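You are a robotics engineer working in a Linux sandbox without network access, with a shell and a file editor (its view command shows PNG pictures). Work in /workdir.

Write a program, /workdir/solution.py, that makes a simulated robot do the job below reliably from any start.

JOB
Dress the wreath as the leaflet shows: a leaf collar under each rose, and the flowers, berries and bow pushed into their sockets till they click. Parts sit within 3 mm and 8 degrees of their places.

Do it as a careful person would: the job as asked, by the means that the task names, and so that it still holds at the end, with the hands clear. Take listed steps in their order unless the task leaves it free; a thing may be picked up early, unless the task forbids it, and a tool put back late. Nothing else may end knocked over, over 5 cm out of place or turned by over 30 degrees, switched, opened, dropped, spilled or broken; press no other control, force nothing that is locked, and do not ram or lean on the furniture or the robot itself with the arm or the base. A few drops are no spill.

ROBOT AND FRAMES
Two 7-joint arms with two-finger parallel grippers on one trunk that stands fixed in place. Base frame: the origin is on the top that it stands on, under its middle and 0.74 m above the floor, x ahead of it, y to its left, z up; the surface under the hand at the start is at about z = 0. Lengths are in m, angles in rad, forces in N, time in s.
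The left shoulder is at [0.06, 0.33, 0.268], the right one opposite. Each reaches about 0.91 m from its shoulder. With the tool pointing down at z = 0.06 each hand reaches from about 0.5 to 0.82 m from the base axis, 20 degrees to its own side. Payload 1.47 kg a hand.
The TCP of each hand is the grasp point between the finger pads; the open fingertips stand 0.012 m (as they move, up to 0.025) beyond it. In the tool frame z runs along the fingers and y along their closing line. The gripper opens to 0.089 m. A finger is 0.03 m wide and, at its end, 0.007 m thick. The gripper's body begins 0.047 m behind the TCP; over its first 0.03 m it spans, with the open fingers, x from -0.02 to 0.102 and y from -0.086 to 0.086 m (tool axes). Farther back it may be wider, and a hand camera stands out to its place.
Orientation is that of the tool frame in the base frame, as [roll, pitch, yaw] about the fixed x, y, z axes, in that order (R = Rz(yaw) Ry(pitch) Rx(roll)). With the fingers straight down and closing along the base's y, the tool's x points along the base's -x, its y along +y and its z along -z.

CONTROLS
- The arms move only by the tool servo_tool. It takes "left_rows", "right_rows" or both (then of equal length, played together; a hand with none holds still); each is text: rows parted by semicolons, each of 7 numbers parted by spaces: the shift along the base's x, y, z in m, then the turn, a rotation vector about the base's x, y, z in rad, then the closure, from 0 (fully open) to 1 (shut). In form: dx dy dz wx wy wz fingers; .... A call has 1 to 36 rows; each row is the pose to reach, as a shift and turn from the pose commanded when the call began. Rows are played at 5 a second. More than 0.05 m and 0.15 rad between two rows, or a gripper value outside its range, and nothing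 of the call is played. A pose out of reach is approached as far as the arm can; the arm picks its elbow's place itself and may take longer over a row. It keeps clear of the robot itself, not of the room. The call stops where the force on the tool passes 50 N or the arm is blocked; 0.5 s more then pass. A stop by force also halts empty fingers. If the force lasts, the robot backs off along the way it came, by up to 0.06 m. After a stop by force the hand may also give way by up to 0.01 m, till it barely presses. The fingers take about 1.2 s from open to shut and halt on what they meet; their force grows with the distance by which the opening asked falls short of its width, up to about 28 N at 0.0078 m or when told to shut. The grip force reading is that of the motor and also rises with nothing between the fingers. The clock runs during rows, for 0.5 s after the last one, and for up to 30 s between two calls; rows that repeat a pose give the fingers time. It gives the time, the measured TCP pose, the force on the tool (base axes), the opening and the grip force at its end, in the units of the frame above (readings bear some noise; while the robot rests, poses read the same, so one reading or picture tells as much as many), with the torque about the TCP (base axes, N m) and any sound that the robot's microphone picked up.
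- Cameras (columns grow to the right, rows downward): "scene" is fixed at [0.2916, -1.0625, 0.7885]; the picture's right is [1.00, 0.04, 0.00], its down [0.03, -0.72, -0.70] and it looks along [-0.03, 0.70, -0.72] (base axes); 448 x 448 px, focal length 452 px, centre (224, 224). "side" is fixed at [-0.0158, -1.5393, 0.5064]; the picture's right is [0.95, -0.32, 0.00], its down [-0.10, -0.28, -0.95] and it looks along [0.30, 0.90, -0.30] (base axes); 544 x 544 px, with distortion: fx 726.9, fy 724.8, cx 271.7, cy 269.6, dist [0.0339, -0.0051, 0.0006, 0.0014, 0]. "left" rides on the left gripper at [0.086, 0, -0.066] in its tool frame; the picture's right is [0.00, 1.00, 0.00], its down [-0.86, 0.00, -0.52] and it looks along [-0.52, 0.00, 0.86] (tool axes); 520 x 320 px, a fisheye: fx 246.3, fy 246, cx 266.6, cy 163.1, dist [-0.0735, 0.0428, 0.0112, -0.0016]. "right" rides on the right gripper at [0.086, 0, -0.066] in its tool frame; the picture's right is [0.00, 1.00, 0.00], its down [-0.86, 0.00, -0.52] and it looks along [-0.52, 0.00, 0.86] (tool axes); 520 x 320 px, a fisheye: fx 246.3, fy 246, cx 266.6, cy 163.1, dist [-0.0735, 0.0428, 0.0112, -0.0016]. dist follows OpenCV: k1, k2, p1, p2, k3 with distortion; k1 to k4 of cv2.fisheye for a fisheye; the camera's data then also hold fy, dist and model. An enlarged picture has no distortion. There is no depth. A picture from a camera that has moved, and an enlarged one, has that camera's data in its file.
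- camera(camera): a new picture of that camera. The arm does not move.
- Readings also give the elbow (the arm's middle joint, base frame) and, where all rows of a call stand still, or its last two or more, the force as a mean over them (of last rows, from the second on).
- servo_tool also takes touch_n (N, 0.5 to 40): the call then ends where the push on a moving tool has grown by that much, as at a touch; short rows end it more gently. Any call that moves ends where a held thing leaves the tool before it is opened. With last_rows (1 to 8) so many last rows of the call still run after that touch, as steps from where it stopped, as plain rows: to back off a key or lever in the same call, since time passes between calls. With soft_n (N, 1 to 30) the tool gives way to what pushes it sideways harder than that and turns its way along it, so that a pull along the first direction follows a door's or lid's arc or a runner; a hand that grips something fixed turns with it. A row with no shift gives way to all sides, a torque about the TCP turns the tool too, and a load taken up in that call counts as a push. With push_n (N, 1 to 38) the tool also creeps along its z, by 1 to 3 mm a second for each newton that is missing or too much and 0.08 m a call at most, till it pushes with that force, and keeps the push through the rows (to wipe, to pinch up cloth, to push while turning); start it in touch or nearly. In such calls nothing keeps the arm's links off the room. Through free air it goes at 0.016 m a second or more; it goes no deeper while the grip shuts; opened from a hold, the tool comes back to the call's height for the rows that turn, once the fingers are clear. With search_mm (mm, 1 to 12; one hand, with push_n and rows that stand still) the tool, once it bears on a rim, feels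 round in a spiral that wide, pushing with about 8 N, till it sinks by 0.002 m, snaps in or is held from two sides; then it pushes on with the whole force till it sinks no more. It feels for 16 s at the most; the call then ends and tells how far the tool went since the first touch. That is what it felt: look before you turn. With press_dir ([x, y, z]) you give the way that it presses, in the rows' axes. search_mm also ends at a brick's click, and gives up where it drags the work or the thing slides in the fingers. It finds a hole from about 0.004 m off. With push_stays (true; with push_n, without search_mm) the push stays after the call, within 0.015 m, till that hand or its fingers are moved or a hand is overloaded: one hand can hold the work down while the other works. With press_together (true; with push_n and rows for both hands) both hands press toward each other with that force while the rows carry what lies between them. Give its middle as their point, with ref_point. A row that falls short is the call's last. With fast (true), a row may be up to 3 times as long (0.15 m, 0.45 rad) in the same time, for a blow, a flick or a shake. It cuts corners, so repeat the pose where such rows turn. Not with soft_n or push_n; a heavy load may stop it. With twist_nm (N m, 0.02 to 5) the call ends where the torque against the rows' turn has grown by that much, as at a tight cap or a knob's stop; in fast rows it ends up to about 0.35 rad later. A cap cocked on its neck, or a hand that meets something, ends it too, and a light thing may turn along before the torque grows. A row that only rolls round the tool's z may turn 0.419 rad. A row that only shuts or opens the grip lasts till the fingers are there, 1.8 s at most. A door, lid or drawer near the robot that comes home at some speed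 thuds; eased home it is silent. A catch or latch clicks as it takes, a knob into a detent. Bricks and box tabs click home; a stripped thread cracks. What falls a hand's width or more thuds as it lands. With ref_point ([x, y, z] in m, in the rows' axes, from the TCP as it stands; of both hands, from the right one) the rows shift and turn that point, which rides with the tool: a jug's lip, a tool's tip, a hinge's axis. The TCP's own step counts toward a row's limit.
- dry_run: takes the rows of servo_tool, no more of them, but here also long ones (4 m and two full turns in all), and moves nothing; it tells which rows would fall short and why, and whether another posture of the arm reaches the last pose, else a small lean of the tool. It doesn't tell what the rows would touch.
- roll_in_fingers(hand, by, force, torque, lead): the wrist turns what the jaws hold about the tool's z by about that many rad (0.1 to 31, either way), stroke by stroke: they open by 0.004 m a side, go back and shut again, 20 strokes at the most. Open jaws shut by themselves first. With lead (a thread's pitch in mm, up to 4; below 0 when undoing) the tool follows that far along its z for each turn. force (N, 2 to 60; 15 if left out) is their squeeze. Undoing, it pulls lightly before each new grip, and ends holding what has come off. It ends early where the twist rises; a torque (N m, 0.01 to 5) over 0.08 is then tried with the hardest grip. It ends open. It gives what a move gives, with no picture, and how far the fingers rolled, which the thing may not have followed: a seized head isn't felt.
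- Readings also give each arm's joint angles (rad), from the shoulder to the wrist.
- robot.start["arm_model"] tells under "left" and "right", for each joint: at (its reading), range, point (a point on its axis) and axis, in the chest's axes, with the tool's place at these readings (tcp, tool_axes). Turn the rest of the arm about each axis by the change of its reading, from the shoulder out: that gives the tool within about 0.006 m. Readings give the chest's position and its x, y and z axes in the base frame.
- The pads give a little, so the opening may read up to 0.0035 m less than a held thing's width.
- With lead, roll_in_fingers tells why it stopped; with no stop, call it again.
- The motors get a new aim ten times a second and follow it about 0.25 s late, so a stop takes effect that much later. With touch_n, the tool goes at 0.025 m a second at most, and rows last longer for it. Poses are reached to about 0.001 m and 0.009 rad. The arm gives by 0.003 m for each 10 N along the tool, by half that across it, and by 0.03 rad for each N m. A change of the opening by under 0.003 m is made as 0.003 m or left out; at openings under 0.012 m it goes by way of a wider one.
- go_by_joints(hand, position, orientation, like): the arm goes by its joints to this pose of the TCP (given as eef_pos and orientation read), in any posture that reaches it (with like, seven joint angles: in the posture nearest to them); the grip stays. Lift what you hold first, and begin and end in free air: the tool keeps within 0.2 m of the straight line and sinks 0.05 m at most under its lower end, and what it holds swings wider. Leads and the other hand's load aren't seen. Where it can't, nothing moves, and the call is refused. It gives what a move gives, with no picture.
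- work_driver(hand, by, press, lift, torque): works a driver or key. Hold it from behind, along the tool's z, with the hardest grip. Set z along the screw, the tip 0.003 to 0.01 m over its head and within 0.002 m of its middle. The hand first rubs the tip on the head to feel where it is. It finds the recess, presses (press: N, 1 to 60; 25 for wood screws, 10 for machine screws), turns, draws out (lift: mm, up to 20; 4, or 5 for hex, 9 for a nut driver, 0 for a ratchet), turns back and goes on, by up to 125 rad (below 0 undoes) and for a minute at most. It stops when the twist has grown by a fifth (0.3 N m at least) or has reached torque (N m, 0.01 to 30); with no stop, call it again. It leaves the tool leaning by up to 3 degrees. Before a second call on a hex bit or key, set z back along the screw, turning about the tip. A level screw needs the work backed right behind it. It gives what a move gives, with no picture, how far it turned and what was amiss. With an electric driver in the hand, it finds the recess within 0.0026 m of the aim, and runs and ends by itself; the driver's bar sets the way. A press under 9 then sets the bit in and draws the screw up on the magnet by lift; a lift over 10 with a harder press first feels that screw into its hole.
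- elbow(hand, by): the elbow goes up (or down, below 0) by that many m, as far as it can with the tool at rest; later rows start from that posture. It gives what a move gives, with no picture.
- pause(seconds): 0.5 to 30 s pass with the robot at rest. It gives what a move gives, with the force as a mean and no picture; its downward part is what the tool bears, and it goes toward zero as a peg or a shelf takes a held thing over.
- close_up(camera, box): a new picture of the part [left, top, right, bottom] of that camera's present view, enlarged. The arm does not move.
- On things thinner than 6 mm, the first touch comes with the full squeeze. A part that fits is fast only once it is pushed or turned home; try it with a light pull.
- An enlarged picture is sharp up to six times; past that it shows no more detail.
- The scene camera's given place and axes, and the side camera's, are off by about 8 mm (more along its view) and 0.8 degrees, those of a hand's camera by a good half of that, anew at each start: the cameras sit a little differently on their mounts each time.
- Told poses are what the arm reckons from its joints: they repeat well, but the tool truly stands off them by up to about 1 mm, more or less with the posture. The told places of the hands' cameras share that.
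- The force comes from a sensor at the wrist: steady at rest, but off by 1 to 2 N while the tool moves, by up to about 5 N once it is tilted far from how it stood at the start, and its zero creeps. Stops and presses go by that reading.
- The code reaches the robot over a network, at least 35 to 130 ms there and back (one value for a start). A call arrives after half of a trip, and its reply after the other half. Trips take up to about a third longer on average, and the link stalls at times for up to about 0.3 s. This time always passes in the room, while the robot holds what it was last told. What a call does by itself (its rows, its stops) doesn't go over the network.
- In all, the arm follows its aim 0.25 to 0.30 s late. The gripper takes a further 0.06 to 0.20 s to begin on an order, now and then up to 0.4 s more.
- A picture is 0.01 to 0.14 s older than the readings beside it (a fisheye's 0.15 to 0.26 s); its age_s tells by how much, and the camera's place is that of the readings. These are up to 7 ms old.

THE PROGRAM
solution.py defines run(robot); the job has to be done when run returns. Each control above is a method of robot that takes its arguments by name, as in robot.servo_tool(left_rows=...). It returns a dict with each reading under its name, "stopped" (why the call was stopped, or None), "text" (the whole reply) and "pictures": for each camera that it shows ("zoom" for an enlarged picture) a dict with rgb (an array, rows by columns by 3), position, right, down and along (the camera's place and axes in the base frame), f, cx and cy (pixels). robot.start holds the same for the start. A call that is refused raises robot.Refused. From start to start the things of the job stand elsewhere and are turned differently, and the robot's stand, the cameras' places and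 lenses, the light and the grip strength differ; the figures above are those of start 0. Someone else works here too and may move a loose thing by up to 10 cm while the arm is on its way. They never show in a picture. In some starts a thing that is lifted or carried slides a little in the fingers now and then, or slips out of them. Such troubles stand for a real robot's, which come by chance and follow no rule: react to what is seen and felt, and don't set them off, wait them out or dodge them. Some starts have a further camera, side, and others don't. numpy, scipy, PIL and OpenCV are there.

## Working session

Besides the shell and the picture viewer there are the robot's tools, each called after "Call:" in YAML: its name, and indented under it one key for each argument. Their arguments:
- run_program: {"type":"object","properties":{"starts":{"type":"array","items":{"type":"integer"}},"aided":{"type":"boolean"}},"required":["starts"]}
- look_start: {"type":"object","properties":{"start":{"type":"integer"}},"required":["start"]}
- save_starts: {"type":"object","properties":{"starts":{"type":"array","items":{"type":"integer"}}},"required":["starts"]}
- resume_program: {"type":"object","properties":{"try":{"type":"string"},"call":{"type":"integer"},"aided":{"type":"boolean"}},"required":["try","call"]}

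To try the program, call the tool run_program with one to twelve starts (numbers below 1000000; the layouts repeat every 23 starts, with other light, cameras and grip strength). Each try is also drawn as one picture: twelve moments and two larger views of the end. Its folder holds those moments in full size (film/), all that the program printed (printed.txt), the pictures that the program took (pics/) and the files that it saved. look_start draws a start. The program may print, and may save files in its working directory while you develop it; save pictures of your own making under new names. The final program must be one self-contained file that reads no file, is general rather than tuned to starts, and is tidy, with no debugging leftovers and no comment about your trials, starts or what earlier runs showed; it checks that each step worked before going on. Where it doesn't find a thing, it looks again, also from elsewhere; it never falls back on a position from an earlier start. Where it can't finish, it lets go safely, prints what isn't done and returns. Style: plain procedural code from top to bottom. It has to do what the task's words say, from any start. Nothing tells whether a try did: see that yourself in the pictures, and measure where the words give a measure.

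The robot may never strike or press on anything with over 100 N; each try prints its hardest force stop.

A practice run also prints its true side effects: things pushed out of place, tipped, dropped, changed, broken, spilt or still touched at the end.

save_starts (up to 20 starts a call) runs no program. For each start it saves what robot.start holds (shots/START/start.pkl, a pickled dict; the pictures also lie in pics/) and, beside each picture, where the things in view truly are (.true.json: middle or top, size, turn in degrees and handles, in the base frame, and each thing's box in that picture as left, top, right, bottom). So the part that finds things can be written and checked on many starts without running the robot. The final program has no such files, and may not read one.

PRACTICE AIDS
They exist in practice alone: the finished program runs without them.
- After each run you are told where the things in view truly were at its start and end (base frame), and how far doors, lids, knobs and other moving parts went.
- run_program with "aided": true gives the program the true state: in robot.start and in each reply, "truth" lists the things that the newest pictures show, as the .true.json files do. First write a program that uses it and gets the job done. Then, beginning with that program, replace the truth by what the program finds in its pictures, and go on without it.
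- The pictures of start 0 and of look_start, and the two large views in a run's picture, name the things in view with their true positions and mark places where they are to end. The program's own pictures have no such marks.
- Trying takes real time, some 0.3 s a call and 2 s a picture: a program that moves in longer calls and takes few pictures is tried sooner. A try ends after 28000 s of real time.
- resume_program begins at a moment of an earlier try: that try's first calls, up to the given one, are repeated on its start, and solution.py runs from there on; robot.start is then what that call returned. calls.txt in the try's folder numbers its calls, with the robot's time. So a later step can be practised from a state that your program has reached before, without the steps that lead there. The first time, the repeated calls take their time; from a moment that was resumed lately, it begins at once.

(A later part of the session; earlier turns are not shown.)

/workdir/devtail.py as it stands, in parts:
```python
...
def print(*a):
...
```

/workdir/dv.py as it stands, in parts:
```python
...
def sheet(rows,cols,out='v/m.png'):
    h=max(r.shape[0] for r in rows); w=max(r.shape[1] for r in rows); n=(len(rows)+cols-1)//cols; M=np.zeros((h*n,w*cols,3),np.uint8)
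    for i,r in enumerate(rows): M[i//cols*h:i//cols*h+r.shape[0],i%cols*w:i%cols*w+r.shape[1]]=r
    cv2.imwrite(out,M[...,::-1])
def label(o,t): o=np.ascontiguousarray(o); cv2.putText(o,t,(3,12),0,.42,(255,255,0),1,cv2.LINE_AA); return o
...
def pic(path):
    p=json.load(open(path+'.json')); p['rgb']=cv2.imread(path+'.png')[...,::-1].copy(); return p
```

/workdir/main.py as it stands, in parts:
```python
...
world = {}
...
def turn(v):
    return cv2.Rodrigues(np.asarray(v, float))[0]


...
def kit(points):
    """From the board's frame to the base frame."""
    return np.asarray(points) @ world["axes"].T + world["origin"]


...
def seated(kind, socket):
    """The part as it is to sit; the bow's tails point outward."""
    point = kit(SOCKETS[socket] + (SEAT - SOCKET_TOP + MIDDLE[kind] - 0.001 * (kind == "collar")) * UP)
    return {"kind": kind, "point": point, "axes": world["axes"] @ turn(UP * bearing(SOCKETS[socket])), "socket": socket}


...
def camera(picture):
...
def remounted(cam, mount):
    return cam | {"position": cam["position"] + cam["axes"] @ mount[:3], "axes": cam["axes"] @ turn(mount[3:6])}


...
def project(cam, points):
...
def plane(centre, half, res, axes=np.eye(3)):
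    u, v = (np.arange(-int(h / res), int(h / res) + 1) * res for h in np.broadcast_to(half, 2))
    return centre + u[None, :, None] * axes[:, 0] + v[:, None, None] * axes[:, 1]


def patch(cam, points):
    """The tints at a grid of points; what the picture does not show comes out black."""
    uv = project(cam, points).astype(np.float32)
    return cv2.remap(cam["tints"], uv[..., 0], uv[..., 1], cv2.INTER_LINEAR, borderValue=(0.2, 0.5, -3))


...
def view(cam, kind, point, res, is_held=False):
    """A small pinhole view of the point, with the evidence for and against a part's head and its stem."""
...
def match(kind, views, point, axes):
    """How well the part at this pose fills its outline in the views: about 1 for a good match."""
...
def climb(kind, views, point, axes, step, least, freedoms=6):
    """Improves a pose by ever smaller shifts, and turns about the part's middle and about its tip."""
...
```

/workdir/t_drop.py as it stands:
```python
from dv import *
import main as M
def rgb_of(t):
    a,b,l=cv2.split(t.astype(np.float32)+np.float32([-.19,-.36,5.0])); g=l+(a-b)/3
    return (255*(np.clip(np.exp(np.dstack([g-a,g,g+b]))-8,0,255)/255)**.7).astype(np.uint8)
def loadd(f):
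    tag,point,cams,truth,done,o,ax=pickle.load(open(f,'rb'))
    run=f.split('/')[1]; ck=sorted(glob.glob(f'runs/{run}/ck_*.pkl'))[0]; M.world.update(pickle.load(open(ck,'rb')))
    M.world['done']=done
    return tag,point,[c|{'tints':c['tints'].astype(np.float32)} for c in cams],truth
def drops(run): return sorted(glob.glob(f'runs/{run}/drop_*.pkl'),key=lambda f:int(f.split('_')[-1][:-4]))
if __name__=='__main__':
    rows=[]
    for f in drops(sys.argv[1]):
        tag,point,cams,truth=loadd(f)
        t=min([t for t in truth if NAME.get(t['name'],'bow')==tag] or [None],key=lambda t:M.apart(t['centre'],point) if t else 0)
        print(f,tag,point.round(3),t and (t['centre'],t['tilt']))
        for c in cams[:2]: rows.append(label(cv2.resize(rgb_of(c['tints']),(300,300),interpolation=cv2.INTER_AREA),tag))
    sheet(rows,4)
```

View /workdir/v/ends056.png

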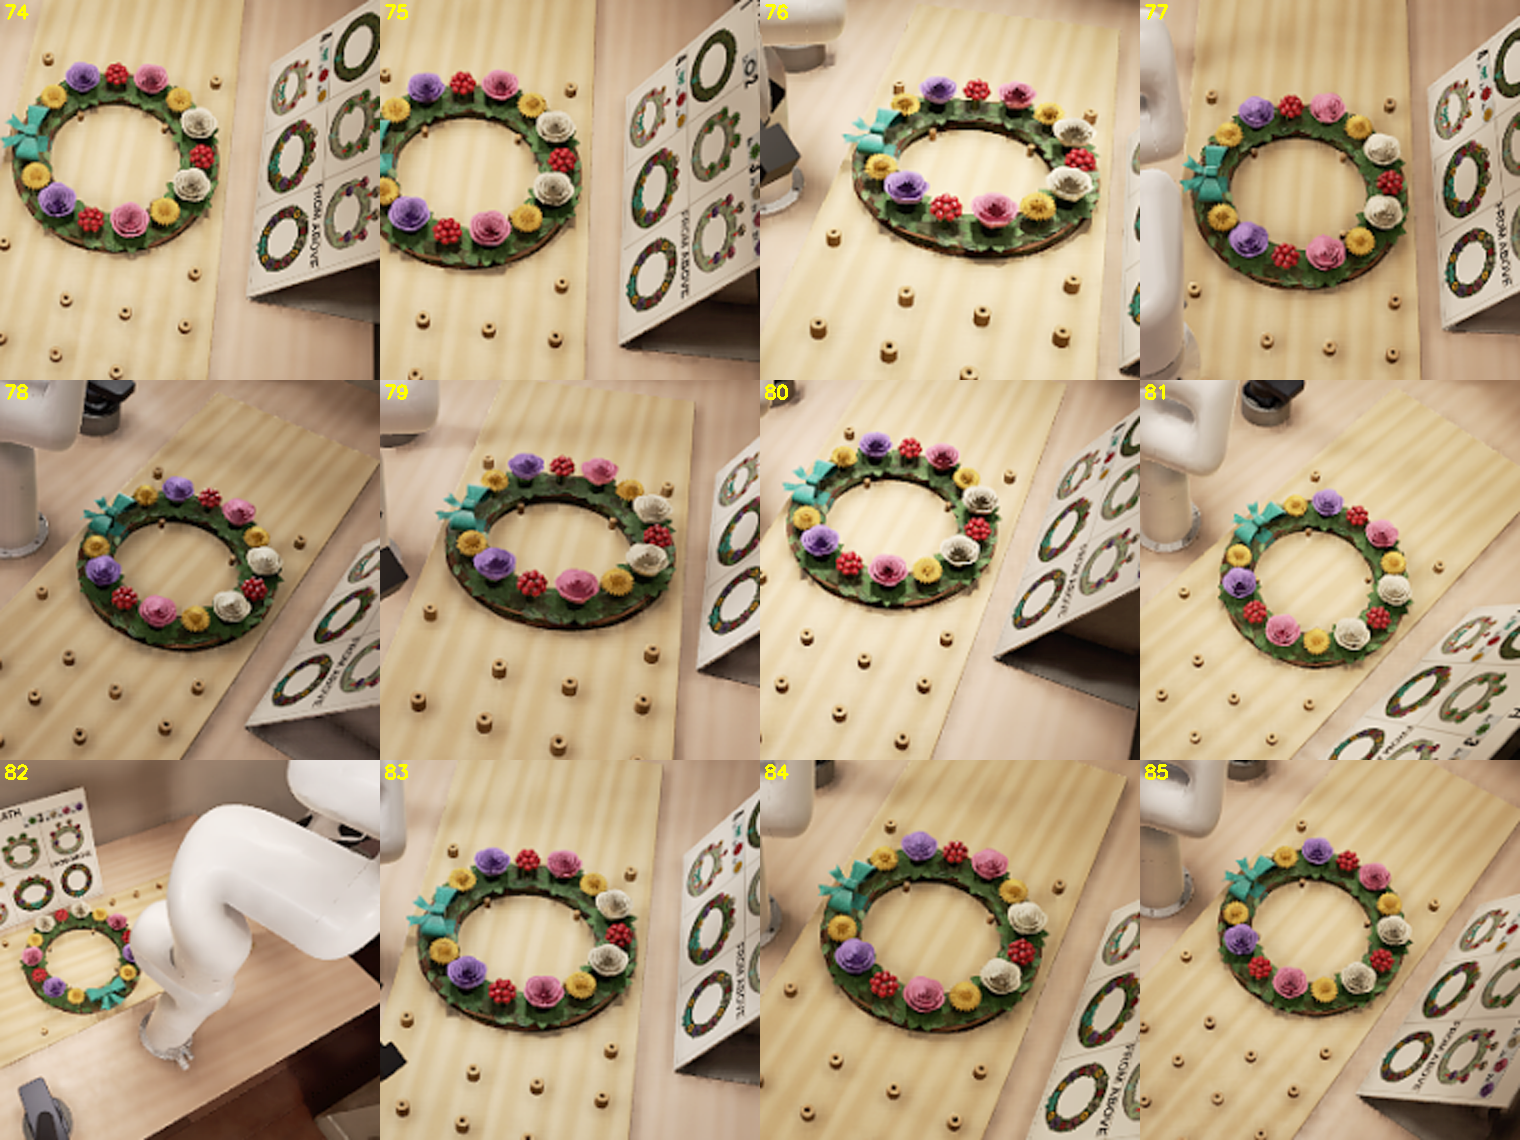

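```bash
cd /workdir && cat dv.py | head -40; cat runs/056_start74/pics/000_scene.json; cat > t_film.py <<'E'
import sys, glob, json
from dv import *
import main as M
from t_drop import rgb_of
from scipy.optimize import least_squares
rows=[]
for run in sys.argv[1:]:
    p=pic(f'runs/{run}/pics/000_scene')
    im=cv2.imread(sorted(glob.glob(f'runs/{run}/film/*'))[-1])[...,::-1]
    cols=np.where(im.sum((0,2))>0)[0]; im=im[:,cols[0]:cols[-1]+1]
    h,w=p['rgb'].shape[:2]
    p['rgb']=cv2.resize(im,(w,h),interpolation=cv2.INTER_CUBIC)
    cam=M.camera(p)
    M.world.update(origin=np.array([.33,-.24,0]),axes=np.eye(3),done=[],moss=0.3)
    seats=[M.seated(k,s) for s,k in enumerate(M.LAYOUT)]
    def found(cam,seat,step):
        v=M.view(cam,seat['kind'],seat['point'],.0005,True)
        v['stem']=v['stem']*0
        if step>.002:
            g=np.arange(-.02,.0201,.002)
            p0=max((seat['point']+[a,b,0] for a in g for b in g),key=lambda q:M.match(seat['kind'],[v],q,seat['axes']))
        else: p0=seat['point']
        return M.climb(seat['kind'],[v],p0,seat['axes'],.002,.0001,2)[:2]
    for step in (.004,.002,.002):
        f=[found(cam,s,step) for s in seats]
        use=[i for i in range(1,14) if f[i][0]>.5 and seats[i]['kind']!='cream']
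        uv=np.array([M.project(cam,f[i][1]) for i in use]); X=np.array([seats[i]['point'] for i in use])
        x=least_squares(lambda x:np.r_[(M.project(M.remounted(cam,x),X)-uv).ravel(),20*x[:3],10*x[3:]],np.zeros(6),loss='soft_l1',f_scale=.4).x
        cam=M.remounted(cam,x)
    f=[found(cam,s,.002) for s in seats]
    off=[round(1000*np.linalg.norm(q-s['point']),1) if sc>.4 else None for (sc,q),s in zip(f,seats)]
    seat=seats[0]; v=M.view(cam,'bow',seat['point'],.0005,True); v['stem']*=0
    best=max((M.match('bow',[v],seat['point']+[dx,dy,0],seat['axes']@M.turn([0,0,np.radians(a)])),a,dx*1000,dy*1000) for a in range(-15,16) for dx in np.arange(-3,4)*.001 for dy in np.arange(-3,4)*.001)
    print(run,'bow score %.2f yaw %d shift %.0f %.0f'%best,'off mm',' '.join(str(o) for o in off[1:]))
    rows.append(label(rgb_of(M.patch(cam,M.plane(M.kit([0,0,.06]),.19,.001,M.turn([np.pi,0,0])@M.turn([0,0,np.pi/2]).T))),run))
sheet(rows,4)
E
python t_film.py $(for s in $(seq 74 85); do echo 056_start$s; done)
```

```text
# dev helpers
import pickle,numpy as np,cv2,time,sys
np.set_printoptions(precision=4,suppress=True,linewidth=170)
NAME={'leaf collar':'collar','yellow mum':'mum','berry pick':'berry','pink rose':'pink','purple rose':'purple','cream rose':'cream'}
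HEIGHT={'collar':.014,'mum':.0405,'berry':.044,'pink':.0465,'purple':.0465,'cream':.0465,'bow':.04}
def conv(S,p):
    c={'position':np.array(p['position']),'axes':np.stack([p['right'],p['down'],p['along']],1),'f':np.array([p['f'],p.get('fy',p['f'])]),'centre':np.array([p['cx'],p['cy']])-.5,'rgb':p['rgb']}
    if p.get('model')=='fisheye': c['dist']=p['dist']
    c['tints']=S.tints(p['rgb']); return c
def best3(S,T,X):
    out=[]
    for k in range(0,len(T),4 if len(T)>4 else 2):
        G=T[k:k+(4 if len(T)>4 else 2)]
        def marg(c):
            uv=S.project(c,X); return min(*uv,*(np.array(c['rgb'].shape[1::-1])-uv))
        c=max(G,key=marg)
        if marg(c)>0: out.append(c)
    return out
def draw(S,kind,cam,p,R,rad=.05,n=150):
    d=S.unit(p-cam['position']); U=S.unit(np.cross(d,[0,0,1.])); V=np.cross(d,U); g=np.arange(-n//2,n//2)*2*rad/n
    o=S.sample(cam,cam['rgb'],p+g[None,:,None]*U+g[:,None,None]*V); o=(255*(o/255.)**.7).astype(np.uint8)
    v={'position':cam['position'],'axes':np.stack([U,V,d],1),'f':np.linalg.norm(p-cam['position'])/(2*rad/n),'centre':np.array([n//2,n//2])}
    for name,P in S.SHAPES[kind]:
        uv=S.project(v,(P-S.MIDDLE[kind]*S.UP)@R.T+p); cv2.polylines(o,[cv2.convexHull(np.rint(uv*16).astype(np.int32))],True,(255,255,255) if name=='head' else (0,255,255),1,cv2.LINE_AA,4)
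    return o
def sheet(rows,cols,out='v/m.png'):
    h=max(r.shape[0] for r in rows); w=max(r.shape[1] for r in rows); n=(len(rows)+cols-1)//cols; M=np.zeros((h*n,w*cols,3),np.uint8)
    for i,r in enumerate(rows): M[i//cols*h:i//cols*h+r.shape[0],i%cols*w:i%cols*w+r.shape[1]]=r
    cv2.imwrite(out,M[...,::-1])
def label(o,t): o=np.ascontiguousarray(o); cv2.putText(o,t,(3,12),0,.42,(255,255,0),1,cv2.LINE_AA); return o
import json,glob
def pic(path):
    p=json.load(open(path+'.json')); p['rgb']=cv2.imread(path+'.png')[...,::-1].copy(); return p
{"position": [0.3699, -0.8112, 1.0068], "right": [0.9857, 0.1683, 0.0], "down": [0.1501, -0.8794, -0.4518], "along": [-0.076, 0.4453, -0.8921], "f": 423.5, "cx": 224.0, "cy": 224.0, "age_s": 0.027}056_start74 bow score 1.92 yaw 0 shift 1 2 off mm 0.5 0.0 0.3 0.5 0.8 1.3 3.0 1.7 0.9 0.6 1.0 0.5 1.2
056_start75 bow score 1.79 yaw 5 shift 1 3 off mm 2.0 0.5 0.6 1.0 0.2 2.6 3.6 1.9 1.3 1.0 1.0 0.5 1.0
056_start76 bow score 1.20 yaw -4 shift 1 1 off mm 1.8 0.6 0.7 2.5 1.6 1.3 5.0 1.0 2.1 None 1.5 3.0 0.8
056_start77 bow score 1.92 yaw -1 shift 1 3 off mm 1.4 0.1 0.3 0.4 0.5 1.7 1.1 1.9 1.5 0.4 0.8 0.4 1.2
056_start78 bow score 1.64 yaw 2 shift 2 2 off mm 1.7 0.6 2.2 0.3 0.5 2.5 0.7 2.3 2.0 0.3 3.2 0.8 1.4
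056_start79 bow score 1.34 yaw -1 shift 1 1 off mm 1.2 0.5 1.4 0.5 0.8 2.2 2.9 0.8 1.0 0.1 2.1 0.6 1.2
056_start80 bow score 1.49 yaw -1 shift 1 3 off mm 2.2 0.8 0.6 2.2 0.3 2.3 4.2 2.0 2.9 2.5 1.0 0.7 1.3
056_start81 bow score 1.84 yaw 0 shift 1 2 off mm 1.1 0.0 0.4 0.4 0.6 0.9 0.3 2.0 1.6 0.0 0.8 0.2 0.5
056_start82 bow score 2.14 yaw -3 shift 2 0 off mm 1.1 None None 2.1 1.1 None 1.1 None 0.8 0.6 0.9 1.4 1.5
056_start83 bow score 1.65 yaw -1 shift 1 2 off mm 1.5 0.4 1.1 0.8 0.6 1.8 4.0 1.8 1.5 0.0 1.8 0.1 1.1
056_start84 bow score 1.70 yaw 2 shift 0 3 off mm 2.4 0.6 1.5 0.5 0.4 1.3 1.4 2.3 2.0 0.5 2.0 0.4 0.8
056_start85 bow score 1.88 yaw 0 shift 0 2 off mm 2.2 0.4 0.4 0.5 1.5 0.5 0.4 1.7 2.3 0.3 2.1 0.3 0.6
```

View /workdir/v/m.png

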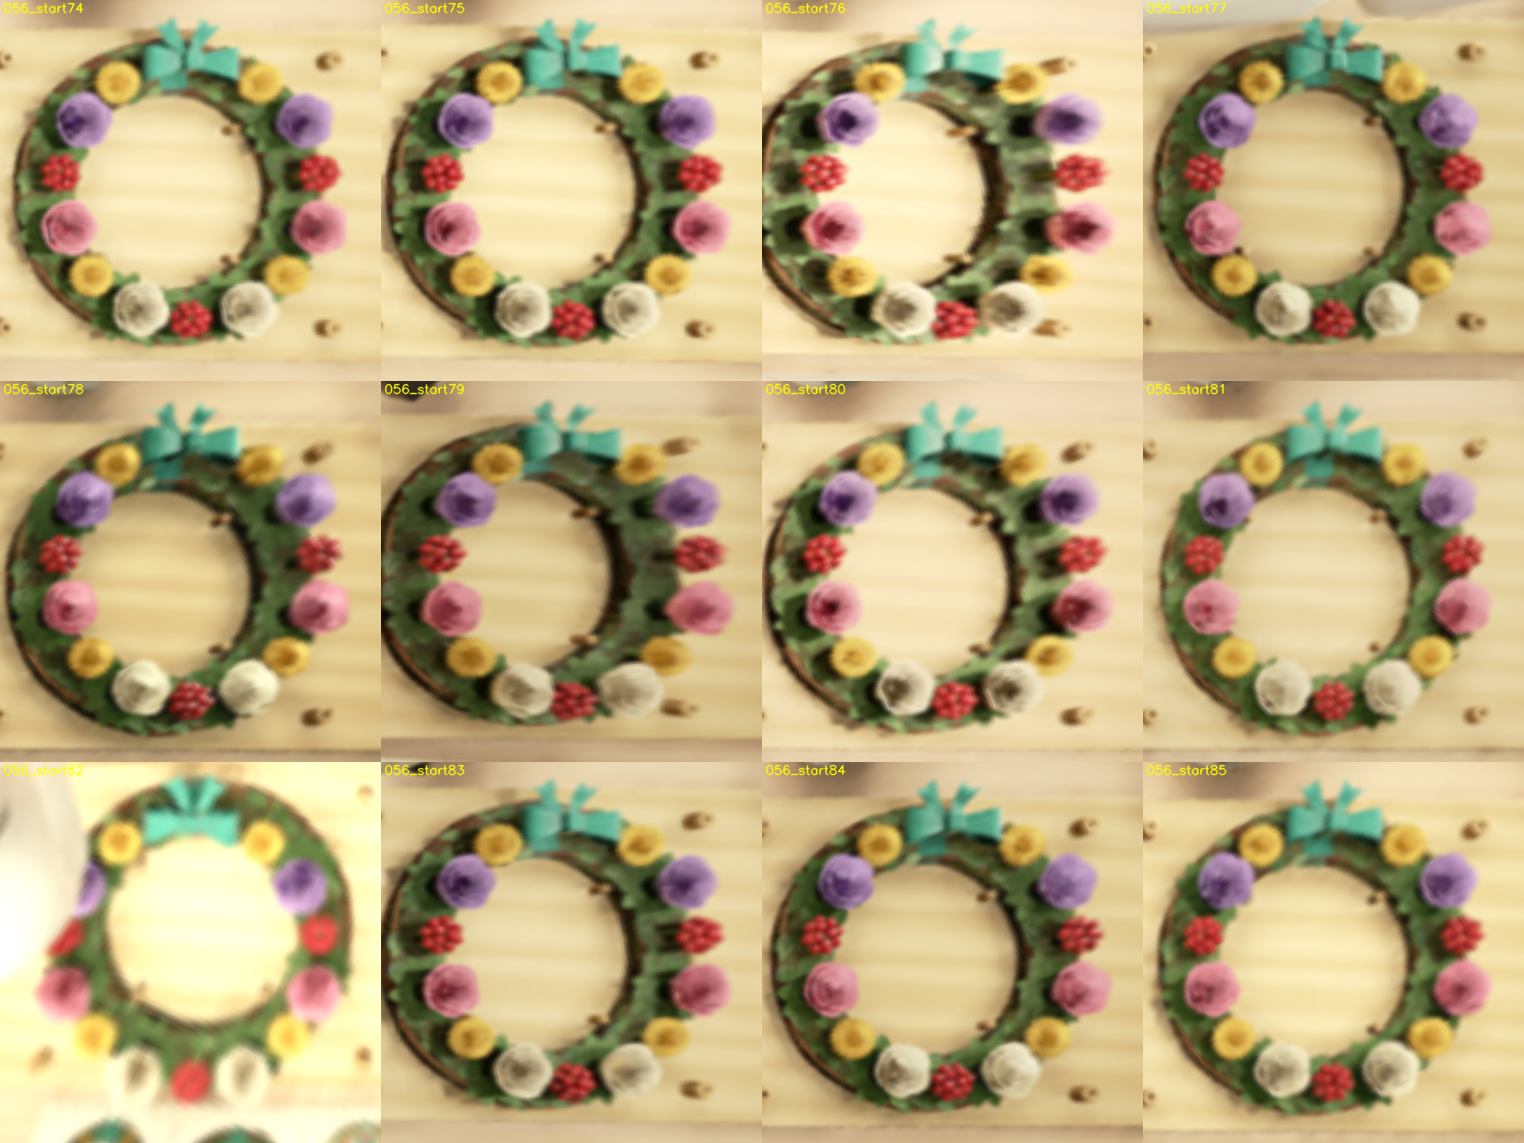

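```bash
cd /workdir && cp solution.py final_056.py && python - <<'E'
import ast,re,collections
src=open('solution.py').read(); t=ast.parse(src)
names=collections.Counter(re.findall(r'[A-Za-z_]\w*',src))
defs=[n.name for n in t.body if isinstance(n,ast.FunctionDef)]+[x.id for n in t.body if isinstance(n,ast.Assign) for tg in n.targets for x in ast.walk(tg) if isinstance(x,ast.Name)]
print('unused',[d for d in defs if names[d]<2])
for f in ast.walk(t):
    if isinstance(f,ast.FunctionDef):
        st={n.id for n in ast.walk(f) if isinstance(n,ast.Name) and isinstance(n.ctx,ast.Store)}; ld={n.id for n in ast.walk(f) if isinstance(n,ast.Name) and isinstance(n.ctx,ast.Load)}
        un=[s for s in st-ld if s!='_']+[a.arg for a in f.args.args if a.arg not in ld]
        if un: print(f.name,un)
E
grep -n -i "truth\|trial\|debug\|pickle\|/workdir\|start [0-9]\|run [0-9]" solution.py; grep -n "#" solution.py | grep -v -- "-----" | cut -c1-140; md5sum solution.py
```

```text
unused ['run']
stem_views ['b']
89:# What the leaflet shows in each socket, going round from the teal patch.
95:# The board with its fittings and the room's corner, from the table under the wreath's middle.
104:# Each part as convex pieces, from the tip of its stem. A collar's dark hole stands in for a stem.
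122:# The height of a part's middle, its width in the fingers, how far the fingertips may go past its middle,
123:# and the area of its outline.
275:    # Cream is only a little paler than wood, so its petals' edges count too. What is merely greyer is left open.
283:    # A stem in shadow shows no green, but it is thin and dark.
327:    # A pink rose in shadow is as red as berries; then its size tells it from them.
966:# How far the tool may lean with its camera above it and with its camera under it, and at a socket.
1184:# Heights over a part's seat: clear of the socket, standing on its rim, and well inside it.
e33b951978361076c0d64f071afa355d  solution.py
```

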